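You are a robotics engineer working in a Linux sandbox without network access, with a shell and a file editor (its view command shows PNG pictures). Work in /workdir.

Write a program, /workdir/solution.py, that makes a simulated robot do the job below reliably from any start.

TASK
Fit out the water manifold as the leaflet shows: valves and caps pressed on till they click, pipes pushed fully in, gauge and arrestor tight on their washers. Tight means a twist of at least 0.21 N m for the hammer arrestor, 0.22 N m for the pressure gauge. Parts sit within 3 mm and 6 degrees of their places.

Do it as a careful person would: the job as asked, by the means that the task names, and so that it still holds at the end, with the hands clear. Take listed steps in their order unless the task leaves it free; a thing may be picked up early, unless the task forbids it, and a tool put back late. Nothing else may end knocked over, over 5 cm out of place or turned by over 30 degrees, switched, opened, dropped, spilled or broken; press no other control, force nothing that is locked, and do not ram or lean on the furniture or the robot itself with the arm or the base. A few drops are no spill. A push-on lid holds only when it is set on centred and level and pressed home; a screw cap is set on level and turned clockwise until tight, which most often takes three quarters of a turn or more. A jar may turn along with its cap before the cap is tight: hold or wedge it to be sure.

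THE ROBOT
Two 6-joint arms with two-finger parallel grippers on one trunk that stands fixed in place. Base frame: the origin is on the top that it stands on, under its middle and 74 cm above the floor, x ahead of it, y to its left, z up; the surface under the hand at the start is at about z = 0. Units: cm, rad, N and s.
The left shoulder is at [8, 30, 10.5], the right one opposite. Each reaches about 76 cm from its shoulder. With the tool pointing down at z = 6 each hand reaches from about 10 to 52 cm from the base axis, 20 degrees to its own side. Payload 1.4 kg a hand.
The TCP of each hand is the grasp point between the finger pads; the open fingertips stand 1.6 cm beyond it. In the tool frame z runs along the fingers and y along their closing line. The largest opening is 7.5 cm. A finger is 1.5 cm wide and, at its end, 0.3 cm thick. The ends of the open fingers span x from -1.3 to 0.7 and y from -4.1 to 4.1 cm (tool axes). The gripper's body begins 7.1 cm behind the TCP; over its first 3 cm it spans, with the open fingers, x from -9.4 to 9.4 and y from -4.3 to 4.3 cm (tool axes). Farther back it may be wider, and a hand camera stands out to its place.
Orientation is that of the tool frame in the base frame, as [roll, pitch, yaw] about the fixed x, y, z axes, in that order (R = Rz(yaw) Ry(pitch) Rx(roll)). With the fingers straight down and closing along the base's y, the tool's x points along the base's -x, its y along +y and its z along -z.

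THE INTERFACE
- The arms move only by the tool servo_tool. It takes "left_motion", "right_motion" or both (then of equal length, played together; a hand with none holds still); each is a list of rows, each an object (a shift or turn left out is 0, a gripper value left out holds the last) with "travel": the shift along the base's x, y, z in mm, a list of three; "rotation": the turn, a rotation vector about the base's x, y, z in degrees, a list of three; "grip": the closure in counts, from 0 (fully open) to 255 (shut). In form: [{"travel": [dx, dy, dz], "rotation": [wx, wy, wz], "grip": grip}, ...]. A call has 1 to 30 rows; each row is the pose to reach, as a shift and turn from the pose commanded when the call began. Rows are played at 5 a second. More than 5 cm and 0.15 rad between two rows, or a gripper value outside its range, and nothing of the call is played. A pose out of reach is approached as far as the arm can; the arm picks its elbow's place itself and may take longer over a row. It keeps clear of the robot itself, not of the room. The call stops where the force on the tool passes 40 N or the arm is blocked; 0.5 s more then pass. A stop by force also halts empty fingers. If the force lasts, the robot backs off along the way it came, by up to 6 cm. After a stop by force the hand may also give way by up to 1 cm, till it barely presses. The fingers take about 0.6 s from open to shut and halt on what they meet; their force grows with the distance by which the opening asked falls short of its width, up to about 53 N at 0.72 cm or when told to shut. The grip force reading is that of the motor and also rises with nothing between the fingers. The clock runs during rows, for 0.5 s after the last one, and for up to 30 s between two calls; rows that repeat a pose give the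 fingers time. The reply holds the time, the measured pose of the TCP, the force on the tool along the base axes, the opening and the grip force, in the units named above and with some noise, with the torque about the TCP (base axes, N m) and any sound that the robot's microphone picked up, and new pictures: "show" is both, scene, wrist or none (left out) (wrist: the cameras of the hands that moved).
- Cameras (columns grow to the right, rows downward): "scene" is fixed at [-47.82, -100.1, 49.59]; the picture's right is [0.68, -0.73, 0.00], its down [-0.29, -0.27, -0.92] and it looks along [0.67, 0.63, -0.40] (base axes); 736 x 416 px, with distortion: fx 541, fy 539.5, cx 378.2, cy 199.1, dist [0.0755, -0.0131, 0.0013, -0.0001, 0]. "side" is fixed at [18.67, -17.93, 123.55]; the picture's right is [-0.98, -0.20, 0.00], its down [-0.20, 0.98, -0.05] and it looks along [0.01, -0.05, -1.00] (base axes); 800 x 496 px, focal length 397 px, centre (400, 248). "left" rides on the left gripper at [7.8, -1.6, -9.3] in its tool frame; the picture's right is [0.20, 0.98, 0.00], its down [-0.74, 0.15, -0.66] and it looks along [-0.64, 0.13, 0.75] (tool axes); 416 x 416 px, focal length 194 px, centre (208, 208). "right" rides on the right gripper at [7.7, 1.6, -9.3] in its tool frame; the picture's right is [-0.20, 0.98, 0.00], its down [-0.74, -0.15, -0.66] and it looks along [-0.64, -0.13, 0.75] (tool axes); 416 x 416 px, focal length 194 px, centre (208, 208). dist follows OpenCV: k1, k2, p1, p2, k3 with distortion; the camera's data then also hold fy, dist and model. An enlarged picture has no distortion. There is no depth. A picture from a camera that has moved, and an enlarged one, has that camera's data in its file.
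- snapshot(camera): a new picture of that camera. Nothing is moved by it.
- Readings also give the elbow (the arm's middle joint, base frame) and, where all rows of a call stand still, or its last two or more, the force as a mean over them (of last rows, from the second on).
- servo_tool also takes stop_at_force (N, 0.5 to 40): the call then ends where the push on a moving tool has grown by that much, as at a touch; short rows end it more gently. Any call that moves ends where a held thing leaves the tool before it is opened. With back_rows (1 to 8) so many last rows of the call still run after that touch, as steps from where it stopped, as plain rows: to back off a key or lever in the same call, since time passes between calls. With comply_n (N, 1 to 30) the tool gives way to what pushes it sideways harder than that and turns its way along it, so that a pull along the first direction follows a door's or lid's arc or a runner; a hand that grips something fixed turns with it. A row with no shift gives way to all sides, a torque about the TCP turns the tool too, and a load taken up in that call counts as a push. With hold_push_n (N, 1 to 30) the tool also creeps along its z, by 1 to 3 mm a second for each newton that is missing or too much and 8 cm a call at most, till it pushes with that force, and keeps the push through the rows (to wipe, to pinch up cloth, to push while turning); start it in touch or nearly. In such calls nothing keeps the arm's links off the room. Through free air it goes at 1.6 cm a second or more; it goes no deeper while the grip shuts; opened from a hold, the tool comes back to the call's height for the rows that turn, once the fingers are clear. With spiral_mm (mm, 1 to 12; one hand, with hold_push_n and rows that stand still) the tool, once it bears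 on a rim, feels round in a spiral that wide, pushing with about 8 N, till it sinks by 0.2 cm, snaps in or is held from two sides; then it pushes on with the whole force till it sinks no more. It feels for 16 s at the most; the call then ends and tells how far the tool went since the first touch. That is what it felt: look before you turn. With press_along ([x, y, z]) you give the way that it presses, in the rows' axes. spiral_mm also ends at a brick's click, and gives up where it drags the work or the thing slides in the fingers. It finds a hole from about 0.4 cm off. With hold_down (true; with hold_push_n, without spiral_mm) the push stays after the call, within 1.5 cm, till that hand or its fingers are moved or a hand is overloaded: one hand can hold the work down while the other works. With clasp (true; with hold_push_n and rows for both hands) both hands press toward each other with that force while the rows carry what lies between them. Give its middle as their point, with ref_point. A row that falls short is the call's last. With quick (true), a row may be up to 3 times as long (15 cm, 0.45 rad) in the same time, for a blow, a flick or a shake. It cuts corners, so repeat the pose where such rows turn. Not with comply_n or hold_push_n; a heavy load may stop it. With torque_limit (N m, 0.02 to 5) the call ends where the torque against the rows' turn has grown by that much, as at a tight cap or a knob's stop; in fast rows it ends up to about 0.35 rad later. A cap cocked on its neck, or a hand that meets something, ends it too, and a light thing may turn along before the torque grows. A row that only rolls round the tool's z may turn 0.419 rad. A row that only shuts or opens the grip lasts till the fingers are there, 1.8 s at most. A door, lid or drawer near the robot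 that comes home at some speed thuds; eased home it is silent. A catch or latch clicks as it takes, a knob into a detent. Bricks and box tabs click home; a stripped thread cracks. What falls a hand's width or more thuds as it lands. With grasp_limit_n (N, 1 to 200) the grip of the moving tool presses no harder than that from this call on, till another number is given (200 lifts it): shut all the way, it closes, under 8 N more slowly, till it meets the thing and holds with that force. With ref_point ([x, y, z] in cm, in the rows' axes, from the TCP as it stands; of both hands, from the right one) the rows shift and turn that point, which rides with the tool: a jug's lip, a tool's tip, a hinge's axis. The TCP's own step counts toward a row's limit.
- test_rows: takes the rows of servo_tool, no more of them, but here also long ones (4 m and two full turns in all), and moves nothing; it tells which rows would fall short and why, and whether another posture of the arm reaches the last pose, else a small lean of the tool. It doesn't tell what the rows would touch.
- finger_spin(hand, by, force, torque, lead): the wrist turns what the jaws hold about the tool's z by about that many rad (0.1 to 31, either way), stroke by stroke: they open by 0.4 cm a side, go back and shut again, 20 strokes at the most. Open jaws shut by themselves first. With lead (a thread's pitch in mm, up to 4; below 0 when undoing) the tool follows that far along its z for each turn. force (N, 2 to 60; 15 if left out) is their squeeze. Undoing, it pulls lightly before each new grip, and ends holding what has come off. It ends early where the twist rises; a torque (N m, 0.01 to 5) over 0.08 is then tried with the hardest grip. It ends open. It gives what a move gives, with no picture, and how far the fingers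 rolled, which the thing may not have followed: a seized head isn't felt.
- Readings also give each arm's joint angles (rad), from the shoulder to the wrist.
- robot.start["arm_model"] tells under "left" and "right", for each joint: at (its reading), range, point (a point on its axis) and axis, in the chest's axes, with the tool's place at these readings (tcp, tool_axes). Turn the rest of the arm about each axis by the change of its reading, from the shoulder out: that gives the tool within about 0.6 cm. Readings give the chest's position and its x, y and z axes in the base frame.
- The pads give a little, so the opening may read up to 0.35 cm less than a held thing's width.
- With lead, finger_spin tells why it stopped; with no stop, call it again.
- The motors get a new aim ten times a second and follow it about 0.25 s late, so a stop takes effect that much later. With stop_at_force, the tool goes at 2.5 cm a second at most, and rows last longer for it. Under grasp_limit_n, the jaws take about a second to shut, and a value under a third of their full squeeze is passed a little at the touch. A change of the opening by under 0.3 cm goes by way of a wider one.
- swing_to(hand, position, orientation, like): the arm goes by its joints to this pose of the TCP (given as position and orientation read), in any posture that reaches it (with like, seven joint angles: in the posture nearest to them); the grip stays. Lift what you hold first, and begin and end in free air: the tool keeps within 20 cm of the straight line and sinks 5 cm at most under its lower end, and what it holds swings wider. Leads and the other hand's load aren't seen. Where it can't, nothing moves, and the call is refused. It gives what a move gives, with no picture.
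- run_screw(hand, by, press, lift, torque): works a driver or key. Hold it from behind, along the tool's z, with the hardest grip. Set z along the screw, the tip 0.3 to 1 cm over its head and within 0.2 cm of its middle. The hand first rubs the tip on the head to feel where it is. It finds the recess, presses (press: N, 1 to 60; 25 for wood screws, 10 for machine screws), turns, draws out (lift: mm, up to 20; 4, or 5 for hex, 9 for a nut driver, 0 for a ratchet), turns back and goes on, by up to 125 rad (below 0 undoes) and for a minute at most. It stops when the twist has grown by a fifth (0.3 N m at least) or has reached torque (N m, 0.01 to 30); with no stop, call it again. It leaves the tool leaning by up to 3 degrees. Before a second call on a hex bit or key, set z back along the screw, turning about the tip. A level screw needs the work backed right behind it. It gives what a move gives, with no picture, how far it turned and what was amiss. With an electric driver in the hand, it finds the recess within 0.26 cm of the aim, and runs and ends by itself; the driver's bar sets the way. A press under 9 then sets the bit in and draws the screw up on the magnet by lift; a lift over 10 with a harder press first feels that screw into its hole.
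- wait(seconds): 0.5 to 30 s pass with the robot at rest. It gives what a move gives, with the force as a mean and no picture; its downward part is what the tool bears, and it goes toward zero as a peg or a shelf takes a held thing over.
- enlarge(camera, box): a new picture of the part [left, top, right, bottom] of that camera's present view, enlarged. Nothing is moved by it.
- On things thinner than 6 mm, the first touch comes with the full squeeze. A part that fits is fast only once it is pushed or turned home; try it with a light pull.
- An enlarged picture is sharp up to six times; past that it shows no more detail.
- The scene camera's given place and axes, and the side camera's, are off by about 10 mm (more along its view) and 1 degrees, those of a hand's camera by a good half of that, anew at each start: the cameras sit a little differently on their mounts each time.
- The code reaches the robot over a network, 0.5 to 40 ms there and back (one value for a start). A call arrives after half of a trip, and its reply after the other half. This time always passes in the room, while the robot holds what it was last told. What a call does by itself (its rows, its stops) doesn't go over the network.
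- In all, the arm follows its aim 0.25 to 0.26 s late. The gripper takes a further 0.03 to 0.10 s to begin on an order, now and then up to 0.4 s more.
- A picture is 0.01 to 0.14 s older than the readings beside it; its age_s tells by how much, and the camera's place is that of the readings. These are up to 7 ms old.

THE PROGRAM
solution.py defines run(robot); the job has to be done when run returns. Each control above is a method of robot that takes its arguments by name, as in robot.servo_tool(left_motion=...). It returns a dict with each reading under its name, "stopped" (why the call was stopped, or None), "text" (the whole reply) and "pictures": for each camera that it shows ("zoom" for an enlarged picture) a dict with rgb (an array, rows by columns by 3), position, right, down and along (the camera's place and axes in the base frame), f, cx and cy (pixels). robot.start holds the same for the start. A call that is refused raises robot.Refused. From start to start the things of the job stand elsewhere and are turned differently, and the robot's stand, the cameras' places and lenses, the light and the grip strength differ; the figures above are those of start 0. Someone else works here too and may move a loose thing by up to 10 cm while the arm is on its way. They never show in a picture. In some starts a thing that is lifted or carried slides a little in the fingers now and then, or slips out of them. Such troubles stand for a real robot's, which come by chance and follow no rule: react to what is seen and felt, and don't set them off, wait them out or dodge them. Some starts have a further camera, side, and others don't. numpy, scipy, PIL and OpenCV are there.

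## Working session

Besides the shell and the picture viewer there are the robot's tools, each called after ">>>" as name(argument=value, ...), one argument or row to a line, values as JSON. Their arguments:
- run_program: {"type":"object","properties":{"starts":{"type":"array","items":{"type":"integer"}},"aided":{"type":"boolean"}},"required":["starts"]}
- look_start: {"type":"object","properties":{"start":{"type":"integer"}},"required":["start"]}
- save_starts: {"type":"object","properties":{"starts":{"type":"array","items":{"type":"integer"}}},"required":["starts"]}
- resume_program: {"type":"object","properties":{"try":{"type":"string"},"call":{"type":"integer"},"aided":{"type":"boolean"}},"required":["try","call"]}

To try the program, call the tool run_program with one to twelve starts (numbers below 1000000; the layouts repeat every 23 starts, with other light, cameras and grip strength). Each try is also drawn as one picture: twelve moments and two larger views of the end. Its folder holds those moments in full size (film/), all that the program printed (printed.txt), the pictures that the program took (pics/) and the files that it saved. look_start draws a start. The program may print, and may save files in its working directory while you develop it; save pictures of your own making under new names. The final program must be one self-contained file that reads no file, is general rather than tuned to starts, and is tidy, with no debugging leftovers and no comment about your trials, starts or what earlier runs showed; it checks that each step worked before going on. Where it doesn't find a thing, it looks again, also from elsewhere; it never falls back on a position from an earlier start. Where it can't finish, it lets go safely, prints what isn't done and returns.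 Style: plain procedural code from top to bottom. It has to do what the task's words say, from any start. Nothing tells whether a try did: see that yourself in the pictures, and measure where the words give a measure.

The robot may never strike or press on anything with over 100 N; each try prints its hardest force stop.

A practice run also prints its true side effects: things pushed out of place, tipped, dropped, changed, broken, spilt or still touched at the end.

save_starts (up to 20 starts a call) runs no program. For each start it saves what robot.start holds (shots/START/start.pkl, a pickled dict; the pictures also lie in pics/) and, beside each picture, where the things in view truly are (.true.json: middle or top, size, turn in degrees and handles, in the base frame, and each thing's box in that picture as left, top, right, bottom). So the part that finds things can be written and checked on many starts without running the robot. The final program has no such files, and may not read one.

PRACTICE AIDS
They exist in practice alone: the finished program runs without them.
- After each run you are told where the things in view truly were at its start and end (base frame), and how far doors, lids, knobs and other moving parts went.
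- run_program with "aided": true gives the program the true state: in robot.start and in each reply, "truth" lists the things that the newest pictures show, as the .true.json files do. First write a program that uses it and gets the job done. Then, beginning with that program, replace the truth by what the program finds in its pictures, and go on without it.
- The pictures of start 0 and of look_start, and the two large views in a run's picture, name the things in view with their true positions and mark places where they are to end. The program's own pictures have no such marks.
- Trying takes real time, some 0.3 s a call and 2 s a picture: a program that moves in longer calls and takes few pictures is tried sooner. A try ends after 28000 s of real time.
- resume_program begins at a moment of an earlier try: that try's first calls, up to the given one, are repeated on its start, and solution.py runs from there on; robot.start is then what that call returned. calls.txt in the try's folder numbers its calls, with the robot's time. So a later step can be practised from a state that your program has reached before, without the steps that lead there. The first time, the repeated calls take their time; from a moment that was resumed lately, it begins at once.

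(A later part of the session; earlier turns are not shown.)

```bash
cd /workdir && wc -l src/*.py dev/*.py && cat solution.py
```

```text
    70 src/10_base.py
   107 src/20_models.py
   102 src/30_vision.py
    77 src/35_colour.py
   256 src/40_arm.py
    73 src/50_look.py
   157 src/60_plan.py
   149 src/65_grasp.py
   126 src/68_recognise.py
   100 src/75_survey.py
   146 src/78_handle.py
   141 src/80_mount.py
    64 src/90_job.py
    38 dev/ba.py
     5 dev/build.py
    27 dev/cal1.py
    32 dev/cal3.py
    15 dev/chk.py
  1568 dev/core.py
    35 dev/devlog.py
    18 dev/ed.py
    76 dev/ex.py
    36 dev/exp.py
    39 dev/fing.py
    42 dev/kin.py
    22 dev/main.py
    80 dev/old70.py
    35 dev/parts.py
    28 dev/show.py
    21 dev/t1.py
    27 dev/t2.py
    13 dev/t3.py
    29 dev/t4.py
    18 dev/t5.py
    40 dev/tri.py
   113 dev/vis0.py
    12 dev/vw.py
     4 dev/whole.py
  3941 total
import sys
sys.path.insert(0,'/workdir/dev')
import main
def run(robot): main.whole(robot)
```

```bash
cd /workdir && cat src/10_base.py src/20_models.py
```

```text
"""Fit out the water manifold as its leaflet shows.

Lengths are in cm and poses are 4 x 4 matrices. The world frame is the manifold's own: its origin
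lies on the table under the middle of the plate, y points to the HOT end and the labels face -x.
"""
import itertools

import cv2
import numpy as np
from numpy.linalg import inv, norm
from scipy.spatial import ConvexHull
from scipy.spatial.transform import Rotation
from devlog import log, keep, mark  #D

X, Y, Z = range(3)
SAME = np.eye(4)
UP = np.array([0.0, 0.0, 1.0])
QUARTER = np.pi / 2


# ---------------------------------------------------------------- poses

def at(x=0.0, y=0.0, z=0.0):
    pose = np.eye(4)
    pose[:3, 3] = x, y, z
    return pose


def turn(axis, angle):
    """The turn about one of the axes; an array of angles gives an array of poses."""
    pose = np.zeros(np.shape(angle) + (4, 4)) + SAME
    i, j = (axis + 1) % 3, (axis + 2) % 3
    pose[..., i, i] = pose[..., j, j] = np.cos(angle)
    pose[..., j, i] = np.sin(angle)
    pose[..., i, j] = -np.sin(angle)
    return pose


def all_round(axis, count):
    return turn(axis, np.arange(count) * 2 * np.pi / count)


def apply(pose, points):
    return np.asarray(points, float) @ pose[:3, :3].T + pose[:3, 3]


def unit(vectors):
    return vectors / (norm(vectors, axis=-1, keepdims=True) + 1e-12)


def nudge(pose, step, pivot=None):
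    """The pose turned by the rotation vector step[:3] about the pivot, and shifted by step[3:]."""
    pivot = pose[:3, 3] if pivot is None else pivot
    change = np.eye(4)
    change[:3, :3] = Rotation.from_rotvec(step[:3]).as_matrix()
    change[:3, 3] = pivot + step[3:] - change[:3, :3] @ pivot
    return change @ pose


def gap(start, end):
    """The step that nudges one pose into another."""
    turned_by = Rotation.from_matrix(end[..., :3, :3] @ np.swapaxes(start[..., :3, :3], -1, -2))
    return np.concatenate([turned_by.as_rotvec(), end[..., :3, 3] - start[..., :3, 3]], axis=-1)


def nearest(poses, pose):
    """Of several poses, the one that is turned most like the given one."""
    return poses[np.argmax((poses[:, :3, :3] * pose[:3, :3]).sum(axis=(1, 2)))]


# ---------------------------------------------------------------- shapes of the things

def rod(paint, radius, low, high, bevels=(0.0, 0.0), pose=SAME, sides=36):
    """A convex piece that is round about the z axis of the pose, with bevelled ends."""
    profile = {(radius - bevels[0], low), (radius, low + bevels[0]),
               (radius, high - bevels[1]), (radius - bevels[1], high)}
    points = np.vstack([(all_round(Z, sides) @ at(r, 0, z))[:, :3, 3] for r, z in sorted(profile)])
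    return {"paint": paint, "points": apply(pose, points), "frame": pose @ at(z=(low + high) / 2),
            "half": np.array([radius, radius, (high - low) / 2]), "corner": radius}


def block(paint, one, other, bevel=0.0, pose=SAME):
    """A box between two corners, with bevelled edges."""
    low, high = np.minimum(one, other), np.maximum(one, other)
    points = [corner for inset in (1 - np.eye(3)) * bevel
              for corner in itertools.product(*zip(low + inset, high - inset))]
    return {"paint": paint, "points": apply(pose, points), "frame": pose @ at(*(low + high) / 2),
            "half": (high - low) / 2, "corner": 0.0}


def shape(pieces, step=0.2):
    """Join convex pieces. An edge sample holds its place, direction, two face normals and sharpness."""
    edges = []
    for piece in pieces:
        hull, first = ConvexHull(piece["points"]), len(edges)
        normals = hull.equations[:, :3]
        for face, corner in np.argwhere(hull.neighbors > np.arange(len(normals))[:, None]):
            one, other = normals[face], normals[hull.neighbors[face, corner]]
            a, b = piece["points"][np.delete(hull.simplices[face], corner)]
            if one @ other < 0.99999 and norm(b - a) > 0.06:
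                count = max(1, round(norm(b - a) / step))
                rest = [*unit(b - a), *one, *other, one @ other < 0.87]
                edges += [[*(a + (b - a) * (k + 0.5) / count), *rest] for k in range(count)]
        piece["planes"] = np.unique(hull.equations.round(6), axis=0)
        piece["middle"] = (piece["points"].min(0) + piece["points"].max(0)) / 2
        piece["size"] = norm(piece["points"] - piece["middle"], axis=1).max()
        piece["dots"] = piece["points"] if piece["size"] < 7 else np.array(edges[first:])[:, :3]
    points = np.vstack([piece["points"] for piece in pieces])
    middle = (points.min(0) + points.max(0)) / 2
    return {"pieces": pieces, "edges": np.random.default_rng(0).permutation(edges), "points": points,
            "low": points.min(0), "high": points.max(0), "middle": middle, "size": norm(points - middle, axis=1).max()}


STUBS = (14.7, 9.3, 3.9, -3.9, -9.3, -14.7)
BOSS_Y, BOSS_TOP, BOSS_SEAT = 21.5, 7.18, 5.45
STUB_TOP, STUB_SEAT = 7.6, 5.42
OUTLET = at(z=3.66) @ turn(X, QUARTER)
LEAFLET_SLANT = turn(Y, 0.5)


def manifold_shape():
    pieces = [block("white", (-4.84, -25.55, 0), (4.84, 25.55, 1.53), 0.12)]
    for end, paint in ((1, "red"), (-1, "blue")):
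        pieces += [block(paint, (-4.37, end * 8.35, 1), (-2.64, end * 17.26, 1.54)),
                   rod("copper", 1.26, 1.63, 23.96, (0.25, 0.25), at(z=3.61) @ turn(X, -end * QUARTER)),
                   rod("brass", 1.68, 4.23, BOSS_SEAT, (0, 0.16), at(y=end * BOSS_Y), sides=6),
                   rod("brass", 0.98, 5, BOSS_TOP, (0, 0.1), at(y=end * BOSS_Y))]
        for x, y in itertools.product((-1.38, 1.38), (end * 6.61, end * 18.1)):
            pieces.append(block(paint, (x - 0.46, y - 0.56, 1), (x + 0.46, y + 0.56, 4.36), 0.13))
    for y in STUBS:
        pieces += [rod("copper", 1.22, 4, STUB_SEAT, (0, 0.15), at(y=y)),
                   rod("copper", 0.8, 5, STUB_TOP, (0, 0.14), at(y=y))]
    return shape(pieces, 0.3)


def finger_shape(side):
    """One finger, with its pad in the plane y = 0. A level is z, two bounds of x and two of y."""
    levels = [(1.42, -0.39, 0.5, 0, 0.156), (1.265, -0.64, 0.72, -0.016, 0.195), (-1.37, -2.96, 0.744, 0.078, 0.66),
              (-5.2, -5.9, 0.78, 0.205, 2.225), (-6.2, -6.8, 0.42, 0.33, 2.48)]
    rings = [[(x, side * y, z) for x in (back, front) for y in (inner, outer)]
             for z, back, front, inner, outer in levels]
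    finger = shape([{"paint": "black", "points": np.vstack(part)} for part in (rings[:3], rings[2:])], 0.08)
    edges = finger["edges"]
    true_edge = (edges[:, Z] > -6.1) & (edges[:, X] > -5.3) & ((abs(edges[:, 5]) > 0.05) | (edges[:, Z] > 0))
    finger["edges"] = edges[true_edge] * ([1] * 12 + [0])
    return finger


SHAPES = {
    "manifold": manifold_shape(),
    "washer": shape([rod("green", 1.6, 0, 0.5, sides=60), rod("wood", 1.08, -0.001, 0.501, sides=48)]),
    "arrestor": shape([rod("brass", 1.57, 0, 2.08), rod("copper", 1.385, 1, 8.8, (0, 0.5))]),
    "gauge": shape([rod("brass", 1.55, 0, 3), rod("black", 2.58, 2.15, 4.4, (0.22, 0.22), sides=60),
                    rod("white", 2.34, 4.3, 4.401, sides=60)]),
    "cap": shape([rod("black", 1.26, 0, 2.78, (0, 0.13))]),
    "valve": shape([rod("black", 1.4, 0, 0.48, (0.08, 0)), rod("brass", 1.4, 0.48, 5.16, (0, 0.15)),
                    rod("brass", 0.9, 5, 5.62, pose=turn(Z, QUARTER), sides=6),
                    block("steel", (-0.33, -0.33, 5), (0.33, 0.33, 6.78)),
                    rod("brass", 1.21, 1.23, 3.32, pose=OUTLET), rod("black", 1.25, 3.32, 3.81, (0, 0.1), OUTLET),
                    rod("hole", 0.95, 3, 3.82, pose=OUTLET)]),
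    "pipe": shape([rod("colour", 0.8, -4.5, 4.5), rod("hole", 0.62, -4.501, 4.501)]),
    "handle": shape([block("colour", (-2, -0.8, 0), (2, 0.8, 1.8), 0.29)], 0.12),
    "finger+": finger_shape(1),
    "finger-": finger_shape(-1),
    "palm": shape([block("black", (-9.4, -6.3, -10.2), (1.0, 6.3, -6.4)), rod("black", 3.4, -15, -9, pose=at(-4.4))]),
    "hand": shape([block("black", (-10, -7, -27), (11, 7, -6)), block("black", (-8, -6, -7), (1, 6, 2))], 3),
    "forearm": shape([block("black", (-10, -4, -4), (4, 4, 28))], 3),
    "upper arm": shape([rod("black", 4.2, -5, 28, sides=8)], 3),
    "foot": shape([block("black", (-4, -10.4, 0), (4, 10.4, 0.8)), rod("black", 7.2, 0, 9.2, sides=12),
                   rod("black", 6, 9, 15, sides=12)], 3),
    "mast": shape([rod("black", 5.8, 0, 5.3, sides=12), rod("black", 4.3, 5, 10, sides=12),
                   rod("black", 3, 0, 70, pose=at(1, 0, 6) @ turn(Y, -0.32), sides=8)], 3),
    "leaflet": shape([block("white", (0, -21, 0), (0.3, 21, 30), pose=LEAFLET_SLANT)], 0.5),
    "backdrop": shape([block("white", (0, -120, -5), (2, 120, 90))], 5),
}
```

```bash
cd /workdir && cat src/30_vision.py src/35_colour.py
```

```text
# ---------------------------------------------------------------- fitting shapes to pictures

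def pixels(view, points):
    """Where points given in the camera's frame lie in the picture."""
    return points[..., :2] / np.maximum(points[..., 2:], 0.1) * view["f"] + view["centre"]


def hidden(kind, eye, points, margin):
    """Which points a shape hides from the eye; all are given in the shape's frame."""
    found = np.zeros(len(points), bool)
    rays = points - eye
    lengths, ways = norm(rays, axis=1), unit(rays)
    for piece in SHAPES[kind]["pieces"]:
        middle, planes = piece["middle"] - eye, piece["planes"]
        along = np.clip(ways @ middle, 0, lengths)
        near = np.flatnonzero((norm(middle - ways * along[:, None], axis=1) < piece["size"] + 0.2) & ~found)
        if len(near):
            slope = rays[near] @ planes[:, :3].T + 1e-12
            cross = -(planes[:, :3] @ eye + planes[:, 3] - margin) / slope
            found[near] = np.where(slope < 0, cross, 0).max(1) < np.where(slope > 0, cross, 1).min(1).clip(max=1)
    return found


def outline(view, kind, pose, screens, most):
    """The visible edge samples of a thing: world places, pixels, normals in the picture and weights."""
    edges = SHAPES[kind]["edges"]
    to_camera = inv(view["eye"]) @ pose
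    eye = inv(to_camera)[:3, 3]
    sight = unit(eye - edges[:, :3])
    one, other = (sight * edges[:, 6:9]).sum(1), (sight * edges[:, 9:12]).sum(1)
    weight = np.where(one * other < 0, 1.0, 0.6 * (one > 0.05) * (other > 0.05) * edges[:, 12])
    local = apply(to_camera, edges[:, :3])
    spots = pixels(view, local)
    framed = (local[:, Z] > 2) & (spots > 3).all(1) & (spots < len(view["rgb"]) - 4).all(1)
    chosen = np.flatnonzero((weight > 0) & framed)[:2 * most]
    chosen = chosen[~hidden(kind, eye, edges[chosen, :3], -0.015)]
    for screen in screens:
        into = inv(screen["pose"]) @ pose
        chosen = chosen[~hidden(screen["kind"], apply(into, eye), apply(into, edges[chosen, :3]), 0.12)]
    chosen = chosen[:most]
    ahead = pixels(view, apply(to_camera, edges[chosen, :3] + 0.01 * edges[chosen, 3:6]))
    normals = unit(ahead - spots[chosen])[:, ::-1] * [1, -1]
    return apply(pose, edges[chosen, :3]), spots[chosen], normals, weight[chosen]


def edges_near(view, spots, normals, reach):
    """Offsets and strengths of the five best picture edges along each normal."""
    if "slopes" not in view:
        light = np.log(cv2.GaussianBlur(view["rgb"].astype(np.float32), (0, 0), 0.9) + 20)
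        view["slopes"] = [cv2.Sobel(light, -1, dx, 1 - dx, scale=1 / 8) for dx in (1, 0)]
    steps = np.arange(-reach, reach + 1)
    lines = (spots[:, None] + normals[:, None] * steps[:, None]).astype(np.float32)
    gx, gy = (cv2.remap(slope, lines, None, cv2.INTER_LINEAR) for slope in view["slopes"])
    nx, ny = normals.T.astype(np.float32)[:, :, None, None]
    across, along = norm(gx * nx + gy * ny, axis=2), norm(gx * ny - gy * nx, axis=2)
    before, here, after = across[:, :-2], across[:, 1:-1], across[:, 2:]
    peak = (here > before) & (here >= after)
    strength = peak * np.maximum(here - 1.5 * along[:, 1:-1], 0) ** 2
    strength = strength / (strength + 0.06 ** 2)
    offsets = steps[1:-1] + 0.5 * peak * (after - before) / np.maximum(2 * here - after - before, 1e-6)
    best = np.argsort(-strength, axis=1)[:, :5]
    return np.take_along_axis(offsets, best, 1), np.take_along_axis(strength, best, 1)


def edge_terms(view, kind, pose, screens, pivot, reach, most):
    """How the outline moves in the picture with a nudge of the pose, and the picture edges near it."""
    points, spots, normals, weight = outline(view, kind, pose, screens, most)
    if len(points) < 12:
        return None
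    local = apply(inv(view["eye"]), points)
    rates = np.c_[normals, -(normals * local[:, :2]).sum(1) / local[:, Z]] * (view["f"] / local[:, 2:])
    rates = rates @ view["eye"][:3, :3].T
    return np.c_[np.cross(points - pivot, rates), rates], *edges_near(view, spots, normals, reach), weight


def fit(sights, pose, spread, reaches, pivot=None, most=400):
    """Move a pose till its outlines lie on the pictures' edges.

    A sight is a view, a kind of shape, that shape's place on the pose and the things that may hide it.
    The spread tells how far the pose may be off. Gives the pose, the share of the outline that was
    matched and the information matrix of the measurement.
    """
    pivot = pose[:3, 3] if pivot is None else pivot
    prior, total = np.diag(1 / np.square(spread)), np.zeros(6)
    for reach in reaches:
        terms = [edge_terms(view, kind, pose @ place, screens, pivot + total[3:], reach, most)
                 for view, kind, place, screens in sights]
        if not any(terms):
            return pose, 0.0, np.zeros((6, 6))
        rates, offsets, strength, weight = (np.concatenate(column) for column in zip(*filter(None, terms)))
        step = np.zeros(6)
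        for blur in np.geomspace(reach / 2, max(0.7, reach / 6), 6):
            match = strength * np.exp(-0.5 * ((offsets - (rates @ step)[:, None]) / blur) ** 2)
            pull = (match * offsets).sum(1) / (match.sum(1) + 1e-9)
            trust = weight * match.sum(1) / (match.sum(1) + 0.2) / (10 * blur ** 2)
            information = rates.T @ (rates * trust[:, None])
            step = np.linalg.solve(information + prior, rates.T @ (trust * pull) - prior @ total)
        pose = nudge(pose, step, pivot + total[3:])
        total += step
    return pose, np.average(match.max(1), weights=weight), information


# ---------------------------------------------------------------- telling things by colour

# The two tones between which each paint varies with the light, reckoned from the tone of the table.
PAINTS = {"wood": ((-0.09, -0.15, -0.05), (0.03, 0.06, 0.0)), "white": ((-0.24, -0.28, 0.1), (-0.25, -0.3, -0.06)),
          "black": ((-0.2, -0.28, -0.3), (-0.24, -0.32, -0.13)), "brass": ((-0.16, 0.15, 0.03), (0.22, 1.1, -0.06)),
          "copper": ((0.06, -0.07, 0.03), (0.45, 0.48, -0.05)), "red": ((0.55, -0.25, 0.0), (1.05, -0.17, 0.0)),
          "blue": ((-0.45, -0.7, -0.06), (-0.85, -1.0, -0.09)), "green": ((-0.42, 0.08, -0.02), (-0.75, 0.1, -0.02))}
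CODE = {paint: number for number, paint in enumerate(PAINTS)}
UNSEEN = len(PAINTS)


def tones(view):
    """For each pixel two measures of its hue and, with little weight, one of its brightness."""
    red, green, blue = cv2.split(np.log(cv2.GaussianBlur(view["rgb"].astype(np.float32), (0, 0), 0.8) + 6))
    return np.dstack([red - green, green - blue, 0.15 * np.maximum(red, green)])


def silhouette(view, things, margin=0):
    """A picture of the things with the code of its paint on each piece, and UNSEEN around them."""
    drawn = np.full(view["rgb"].shape[:2], UNSEEN, np.uint8)
    for thing in things:
        to_camera = inv(view["eye"]) @ thing["pose"]
        for piece in sorted(SHAPES[thing["kind"]]["pieces"], key=lambda p: -norm(apply(to_camera, p["middle"]))):
            local = apply(to_camera, piece["dots"])
            if (local[:, Z] > 1).any():
                corners = cv2.convexHull(np.round(8 * pixels(view, local[local[:, Z] > 1])).astype(np.int32))
                code = CODE.get(piece["paint"], CODE[thing.get("colour") or "black"])
                cv2.fillConvexPoly(drawn, corners, code, shift=3)
                if margin:
                    cv2.polylines(drawn, [corners], True, code, 2 * margin, shift=3)
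    return drawn


def paints(view, known):
    """The code of the paint at each pixel; UNSEEN on the hand and on the known things."""
    if "paints" not in view:
        tone, misfits = tones(view) - view["table"], []
        for one, other in np.float32(list(PAINTS.values())):
            share = ((tone - one) @ (other - one) / np.sum((other - one) ** 2)).clip(0, 1)
            misfits.append(norm(tone - one - share[..., None] * (other - one), axis=2))
        view["paints"] = np.argmin(misfits, axis=0).astype(np.uint8)
    return np.where(silhouette(view, hand_in(view) + known, 2) == UNSEEN, view["paints"], UNSEEN)


def on_level(view, pixel, level):
    """The point at that height which a pixel shows; very far off if it looks over the horizon."""
    ray = view["eye"][:3, :3] @ np.r_[(pixel - view["centre"]) / view["f"], 1]
    return view["eye"][:3, 3] + ray * (level - view["eye"][Z, 3]) / min(ray[Z], -1e-3)


def patches(view, painted, paint):
    """The places on the table of the patches of one paint that have about a part's size, largest first."""
    mask = cv2.morphologyEx(np.uint8(painted == CODE[paint]), cv2.MORPH_OPEN, np.ones((2, 2)))
    _, _, stats, middles = cv2.connectedComponentsWithStats(cv2.morphologyEx(mask, cv2.MORPH_CLOSE, np.ones((5, 5))))
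    found = []
    for k in 1 + np.argsort(-stats[1:, cv2.CC_STAT_AREA]):
        point = on_level(view, middles[k], 1.5)
        depth = apply(inv(view["eye"]), point)[Z]
        if stats[k, cv2.CC_STAT_AREA] > 10 and 1 < stats[k, cv2.CC_STAT_AREA] * (depth / view["f"]) ** 2 < 90:
            found.append(point)
    return found


def likeness(view, poses, probes):
    """For each pose, how many more of its probes (x, y, z, paint code) match the picture than not."""
    painted = np.pad(paints(view, []), 1, constant_values=UNSEEN)
    to_camera = inv(view["eye"]) @ poses
    spots = pixels(view, probes[:, :3] @ to_camera[:, :3, :3].transpose(0, 2, 1) + to_camera[:, None, :3, 3])
    column, row = (spots + 1.5).clip(0, len(painted) - 1).astype(int).T
    seen = painted[row, column].T
    return 2 * (seen == probes[:, 3]).sum(1) - (seen != UNSEEN).sum(1)


def probe_grid(paint, xs, ys, z):
    return [(x, y, z, CODE[paint]) for x in xs for y in ys]
```

```bash
cd /workdir && cat src/40_arm.py src/50_look.py
```

```text
# ---------------------------------------------------------------- the arms' geometry

LINKS = ((at(z=10.5), Z), (at(x=2), Y), (at(z=26.4), Y), (at(x=-6, z=24.5), Y), (at(z=7.4), X), (SAME, Z))
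FLANGE_TO_TOOL = at(4.4, 0, 16.63)
LOWEST = np.array([-2.58, -1.535, 0.035, -1.535, -1.535, -2.059])
HIGHEST = np.array([2.58, 2.059, 3.054, 1.535, 1.535, 2.059])
WEIGHTS = ((1, 13.7, (0, 0, 13.2)), (2, 9.8, (-3, 0, 12.25)), (3, 4.4, (5, 0, 5)), (4, 3.9, (0, 0, 0)),
           (5, 5.9, (0.3, 0, 7)))
STIFFNESS = np.array([95, 95, 95, 10, 10, 10.0])
SAG = np.radians([0, 0.07, 0.12, 0.37, 0.6, 0])
PLAY = np.radians([0.14, 0.05, 0.02, 0.03, 0.03, 0.04])
# What an arm's calibration holds: its stand, the joints' offsets, sag and play, and the camera's seat.
TRIM_SPREAD = np.r_[0.01, 0.01, 0.1, 3, 3, 1, np.radians([0.01, 1.5, 1.5, 4, 4, 4]), SAG / 2 + 1e-6, PLAY / 2,
                    0.01, 0.01, 0.01, 0.1, 0.1, 0.1]


def chain(joints):
    """The frames of the six links and of the tool, on the arm's own foot."""
    frames = [SAME]
    for k, (link, axis) in enumerate(LINKS):
        frames.append(frames[-1] @ link @ turn(axis, joints[..., k]))
    return frames[1:] + [frames[-1] @ FLANGE_TO_TOOL]


def solve(tool):
    """The joint angles for tool poses given on the arm's own foot; NaN where out of reach."""
    wrist = (tool @ inv(FLANGE_TO_TOOL))[..., :3, 3]
    swing = np.arctan2(wrist[..., Y], wrist[..., X])
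    hand = turn(Z, -swing) @ tool
    pitch = np.arctan2(hand[..., 0, 2], hand[..., 2, 2]) % (2 * np.pi)
    out = np.hypot(wrist[..., X], wrist[..., Y]) - 2 - 7.4 * np.sin(pitch)
    high = wrist[..., Z] - 10.5 - 7.4 * np.cos(pitch)
    upper, fore = 26.4, np.hypot(24.5, 6)
    cosine = (out ** 2 + high ** 2 - upper ** 2 - fore ** 2) / (2 * upper * fore)
    bend = np.arccos(np.where(abs(cosine) < 0.995, cosine, np.nan))
    shoulder = np.arctan2(out, high) - np.arctan2(fore * np.sin(bend), upper + fore * cosine)
    elbow = bend + np.arctan2(6, 24.5)
    return np.stack([swing, shoulder, elbow, pitch - shoulder - elbow, -np.arcsin(hand[..., 1, 2].clip(-1, 1)),
                     np.arctan2(hand[..., 1, 0], hand[..., 1, 1])], axis=-1)


def leeway(joints):
    """How far the joints are from their nearest limit; negative where they cannot be taken."""
    return np.nan_to_num(np.minimum(joints - LOWEST, HIGHEST - joints).min(-1), nan=-1.0)


def torques(frames, point, force):
    """The joint torques (N m) that a force at a point on the arm amounts to."""
    return np.stack([(np.cross(point - frame[..., :3, 3], force) * frame[..., :3, axis]).sum(-1) / 100
                     for frame, (_, axis) in zip(frames, LINKS)], axis=-1)


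def own_weight(joints):
    frames = chain(joints)
    return sum(torques(frames, (frames[link] @ at(*middle))[..., :3, 3], -weight * UP) * (np.arange(6) <= link)
               for link, weight, middle in WEIGHTS)


def joint_error(trim, load, way=0.0):
    """By how much the true joint angles exceed their readings."""
    slack = np.radians(0.15) * np.tanh(load / 0.05) * (np.arange(6) == 4)
    return trim[6:12] + (SAG + trim[12:18]) * load + slack - (PLAY + trim[18:24]) * way


def true_tool(arm, trim, joints, load, way):
    tool = chain(joints + joint_error(trim, load, way))[-1]
    return nudge(arm["stand"], trim[:6]) @ tool @ nudge(SAME, trim[24:])


def tool_at(arm, joints, way=0.0):
    """The tool's true pose in the world at these joint readings."""
    return true_tool(arm, arm["trim"], joints, own_weight(joints), way)


def tool_now(arm):
    return tool_at(arm, arm["joints"], arm["way"])


def joints_for(arm, tool):
    """The joint readings at which the tool truly has this pose in the world."""
    trim = arm["trim"]
    joints = solve(inv(nudge(arm["stand"], trim[:6])) @ tool @ inv(nudge(SAME, trim[24:])))
    return joints - joint_error(trim, own_weight(joints - trim[6:12]))


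def calibrate(arm):
    """Fit the arm's trim to all the places where its camera has seen the manifold."""
    joints, way, tools, pivots, roots = (np.array(column) for column in zip(*arm["fixes"]))
    load = own_weight(joints)
    spots = inv(tools) @ np.array([at(*pivot) for pivot in pivots])

    def misfit(trim):
        return np.einsum("nij,nj->ni", roots, gap(tools @ spots, true_tool(arm, trim, joints, load, way) @ spots))

    trim = arm["trim"]
    for softness in (30, 6, 3):
        now = misfit(trim)
        weight = np.repeat(1 / (1 + (now ** 2).sum(1) / softness ** 2), 6) ** 0.5
        rates = np.array([(misfit(trim + 1e-5 * e) - now).ravel() / 1e-5 for e in np.eye(len(trim))])
        trim = trim - np.linalg.solve(rates * weight @ rates.T + np.diag(TRIM_SPREAD ** -2),
                                      rates * weight @ now.ravel() + trim / TRIM_SPREAD ** 2)
    arm["trim"] = trim
    log("calibrate", arm["name"], len(joints), np.sort(norm(misfit(trim), axis=1))[[0, len(joints) // 2, -1]])  #D


# ---------------------------------------------------------------- moving an arm

def new_arm(robot, name):
    side = 1 if name == "left" else -1
    arm = {"robot": robot, "name": name, "side": side, "foot": at(6, 30 * side), "stand": at(6, 30 * side),
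           "trim": np.zeros(len(TRIM_SPREAD)), "fixes": [], "way": np.zeros(6), "load": None, "heard": "",
           "table": None, "lag": np.full(6, 0.007), "doubt": np.tile(np.diag([0.006, 0.004]) ** 2, (6, 1, 1))}
    take_reading(arm, robot.start)
    arm["aim"] = arm["joints"]
    picture = robot.start["pictures"][name]
    camera = at(*picture["position"])
    camera[:3, :3] = Rotation.from_matrix(np.c_[picture["right"], picture["down"], picture["along"]]).as_matrix()
    arm["camera"] = inv(arm["foot"] @ chain(arm["joints"])[-1]) @ camera
    arm["lens"] = {"f": picture["f"], "centre": np.array([picture["cx"], picture["cy"]]), "size": len(picture["rgb"])}
    return arm


def take_reading(arm, reply):
    name = arm["name"]
    tool = at(*reply[name + "_position"])
    tool[:3, :3] = Rotation.from_euler("xyz", reply[name + "_orientation"]).as_matrix()
    arm["joints"] = solve(inv(arm["foot"]) @ tool)
    arm["width"] = reply[name + "_width"]
    arm["force"] = np.array(reply.get(name + "_mean force", reply[name + "_wrist_force"]))
    arm["twist"] = reply[name + "_ft_torque"][Z]
    arm["heard"] += reply.get("text", "").lower()
    arm["reply"] = reply  #D


def row_count(path):
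    """How many rows each step of a joint path needs at full speed."""
    tools = chain(np.asarray(path))[-1]
    steps = gap(tools[:-1], tools[1:])
    return np.maximum.reduce([norm(steps[:, :3], axis=1) / 0.14, norm(steps[:, 3:], axis=1) / 4.6,
                              abs(np.diff(path, axis=0)).max(1) / 0.25])


def play(arm, path, **options):
    """Command one row for each set of joint angles. Tells whether all of them were played."""
    path = np.clip([arm["aim"], *path], LOWEST - 0.02, HIGHEST + 0.02)
    path[0] = arm["aim"]
    path = [row for a, b, count in zip(path, path[1:], row_count(path))
            for row in np.linspace(a, b, int(count * 0.97) + 2)[1:]]
    for first in range(0, len(path), 30):
        part = np.array([arm["aim"], *path[first:first + 30]])
        tools = chain(part)[-1]
        rows = [{"rotation": np.degrees(step[:3]).tolist(), "travel": (10 * step[3:]).tolist()}
                for step in gap(tools[0], tools[1:])]
        reply = arm["robot"].servo_tool(**{arm["name"] + "_motion": rows}, **options)
        take_reading(arm, reply)
        if reply["stopped"] or "out of reach" in reply["text"]:
            arm["aim"] = arm["joints"]
            arm["doubt"][:, 0, 0] = 0.05 ** 2
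            return False
        arm["aim"] = part[-1]
    return True


def learn_friction(arm, way):
    """Kalman step on each joint's aim and friction lag, from where it came to rest going that way."""
    surprise = arm["aim"] - arm["joints"] - arm["lag"] * way
    rates = np.c_[np.ones(6), way]
    gain = np.einsum("nij,nj->ni", arm["doubt"], rates)
    scatter = (gain * rates).sum(1) + np.where(way == 0, 0.012, 0.003) ** 2
    scatter = np.maximum(scatter, surprise ** 2 / 9)
    arm["aim"] = arm["aim"] - gain[:, 0] / scatter * surprise
    arm["lag"] = np.clip(arm["lag"] + gain[:, 1] / scatter * surprise, 0, 0.03)
    arm["doubt"] -= gain[:, None] * gain[..., None] / scatter[:, None, None]
    arm["doubt"][:, 0, 0] += 0.0003 ** 2 + (abs(surprise) - 0.012).clip(0, 0.01) ** 2


def follow(arm, route, speed=1.0, free=True, **options):
    """Go along a joint path, easing in and out and leading the joints' friction. Tells whether it got there.

    A move that ends free of any touch also teaches how much friction there is.
    """
    route = np.array([arm["joints"], *route])
    fine = np.vstack([np.linspace(a, b, 8, endpoint=False) for a, b in zip(route, route[1:])] + [route[-1]])
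    marks = np.r_[0, np.cumsum(row_count(fine) + 1e-6)]
    count = int(marks[-1] / speed) + 4
    pace = np.minimum(np.minimum(np.arange(1, count + 1) / 2, np.arange(count, 0, -1) / 3.5 - 0.15), 1)
    path = np.array([np.interp(np.cumsum(pace) / pace.sum() * marks[-1], marks, joint) for joint in fine.T]).T
    ways = [np.clip((arm["aim"] - arm["joints"]) / (arm["lag"] + 1e-4), -1, 1)]
    for step in np.diff([route[0], *path], axis=0):
        ways.append(np.clip(ways[-1] + step / 0.002, -1, 1))
    last_stretch = path[-1] - [route[0], *path][-min(count + 1, 7)]
    path = path + arm["lag"] * ways[1:]
    if not play(arm, [*path, path[-1]], **options):
        return False
    way = np.sign(last_stretch) * (last_stretch * ways[-1] > 0.015)
    arm["way"] = np.where(way == 0, arm["way"], way)
    log("  follow", len(path), "miss", (1000 * (arm["joints"] - route[-1])).round(), "way", way, "lag", (1000 * arm["lag"]).round(), arm["force"], arm["twist"])  #D
    if free:
        learn_friction(arm, way)
    return True


def eased(arm, tool, most=0.5):
    """The joints for a pose, with the tool leant outward about its tip as far as the wrist needs."""
    outward = tool[:3, 3] - arm["stand"][:3, 3]
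    hinge = at(*tool[:3, 3]) @ turn(Z, np.arctan2(outward[Y], outward[X]))
    choices = joints_for(arm, hinge @ turn(Y, -np.arange(0, most, 0.01)) @ inv(hinge) @ tool)
    return choices[np.argmax(leeway(choices).clip(max=0.02).round(2))]


def line(arm, start, end):
    """The joint path that takes the tool straight from one pose toward another, as far as it can."""
    step = gap(start, end)
    shares = np.linspace(0, 1, int(norm(step[3:]) / 1.5 + 10 * norm(step[:3])) + 2)[1:]
    path = np.array([eased(arm, nudge(start, share * step)) for share in shares])
    return path[np.cumprod(leeway(path) > -0.05) > 0].clip(LOWEST, HIGHEST)


def slide(arm, tool, speed=0.4, free=True):
    path = line(arm, tool_now(arm), tool)
    return len(path) > 0 and follow(arm, path, speed, free)


def set_jaws(arm, width, force=200):
    """Open the jaws to a width, or shut them (width 0) with at most that force."""
    rows = [{"grip": int(np.clip(round(255 * (1 - width / 7.5)), 0, 255))}] * 3
    take_reading(arm, arm["robot"].servo_tool(**{arm["name"] + "_motion": rows}, grasp_limit_n=force))


def regain(arm):
    """Where a call was cut short, the pose that the motors aim at is unsure; a free move up shows it."""
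    if arm["doubt"][:, 0, 0].max() > 0.02 ** 2:
        slide(arm, at(z=3) @ tool_now(arm))


def run_up(arm, start, end, spot):
    """A posture near the start from which every joint has to move to the end, so that none sticks."""
    goal = joints_for(arm, end)
    step = np.nan_to_num(eased(arm, start) - goal)
    choices = goal + np.where(abs(step) > 0.03, step, list(itertools.product((-0.028, 0.028), repeat=6)))
    return choices[np.argmin(norm((tool_at(arm, choices) - start) @ np.r_[spot, 1], axis=1))]


def press(arm, tool, point, force):
    """Go to a pose, and aim the soft joints so far beyond it that the tool pushes on a point with a force."""
    path = line(arm, tool_now(arm), tool)
    if not len(path):
        return False
    own = inv(nudge(arm["stand"], arm["trim"][:6]))
    strain = torques(chain(path[-1] + arm["trim"][6:12]), apply(own, point), own[:3, :3] @ force) / STIFFNESS
    onward = np.nan_to_num(joints_for(arm, at(*unit(force)) @ tool) - path[-1])
    shares = np.linspace(0.2, 1, 5)[:, None]
    rows = np.vstack([arm["joints"] + shares * (path[-1] - arm["joints"]), path[-1] + shares * strain])
    return play(arm, [*rows, rows[-1], rows[-1]] + arm["lag"] * np.clip(onward / 0.01, -1, 1))


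# ---------------------------------------------------------------- looking through a hand's camera

MANIFOLD = {"kind": "manifold", "pose": SAME}


def photograph(arm, point=None, span=0.0):
    """A view from the hand's camera; given a point, enlarged to show that span around it."""
    tool, lens = tool_now(arm), arm["lens"]
    eye = tool @ arm["camera"]
    if point is None:
        picture = arm["robot"].snapshot(camera=arm["name"])["pictures"][arm["name"]]
    else:
        local = apply(inv(eye), point)
        half = int(np.clip(span / 2 * lens["f"] / max(local[Z], 1), 36, lens["size"] / 2))
        left, top = np.clip(pixels(lens, local) - half, 0, lens["size"] - 2 * half).astype(int).tolist()
        box = [left, top, left + 2 * half, top + 2 * half]
        picture = arm["robot"].enlarge(camera=arm["name"], box=box)["pictures"]["zoom"]
    view = {"rgb": np.asarray(picture["rgb"]), "f": picture["f"], "eye": eye, "camera": arm["camera"],
            "centre": np.array([picture["cx"], picture["cy"]]) - 0.5,
            "joints": arm["joints"], "way": arm["way"], "width": arm["width"], "table": arm["table"]}
    keep(view, arm, picture)  #D
    return view


def tool_in(view):
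    return view["eye"] @ inv(view["camera"])


def hand_in(view):
    """The pieces of the hand that hide things from its own camera."""
    tool, half = tool_in(view), view["width"] / 2
    return [{"kind": "finger+", "pose": tool @ at(y=half)}, {"kind": "finger-", "pose": tool @ at(y=-half)},
            {"kind": "palm", "pose": tool}]


def find_fingers(arm):
    """Measure where the camera sits on the hand from the outlines of the fingers."""
    sights = []
    for width in (1.5, 4.0, 7.0):
        set_jaws(arm, width)
        view = dict(photograph(arm, tool_now(arm)[:3, 3], 16), eye=arm["camera"])
        one, other, _ = hand_in(view)
        sights += [(view, one["kind"], one["pose"], [other]), (view, other["kind"], other["pose"], [one])]
    fits = [fit(sights, at(x, y), [0.015] * 3 + [0.5] * 3, (16, 10, 6, 4), most=100)
            for x, y in itertools.product((-0.6, 0, 0.6), repeat=2)]
    rough = max(fits, key=lambda found: found[1])[0]
    hand, score, _ = fit(sights, at(*rough[:3, 3]), [0.015] * 3 + [0.5] * 3, (8, 5, 3, 3))
    log("fingers", score, gap(SAME, hand))  #D
    arm["camera"] = inv(hand) @ arm["camera"]
    return score > 0.4


def take_fix(arm, view, screens, free=True):
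    """Correct the view's place by the manifold that it shows and, if the arm is free, its calibration too."""
    screens = hand_in(view) + screens
    points = outline(view, "manifold", SAME, screens, 400)[0]
    if len(points) < 120:
        return False
    pivot = points.mean(0)
    pose, score, information = fit([(view, "manifold", SAME, screens)], SAME, np.repeat([0.008, 0.25], 3),
                                   (12, 8, 5, 3, 3), pivot, 700)
    log("  fix", view["id"], len(points), round(score, 2), gap(at(*pivot), pose @ at(*pivot)) * ([57.3] * 3 + [1] * 3))  #D
    mark("fit%04dm" % view["id"], (view["eye"], "manifold", pose))  #D
    if score < 0.28:
        return False
    view["eye"] = inv(pose) @ view["eye"]
    if free:
        scatter = inv(information + 1e-3 * np.eye(6)) + np.diag(np.repeat([0.002, 0.05], 3) ** 2)
        arm["fixes"].append((view["joints"], view["way"], tool_in(view), pivot, np.linalg.cholesky(inv(scatter)).T))
        calibrate(arm)
    return True
```

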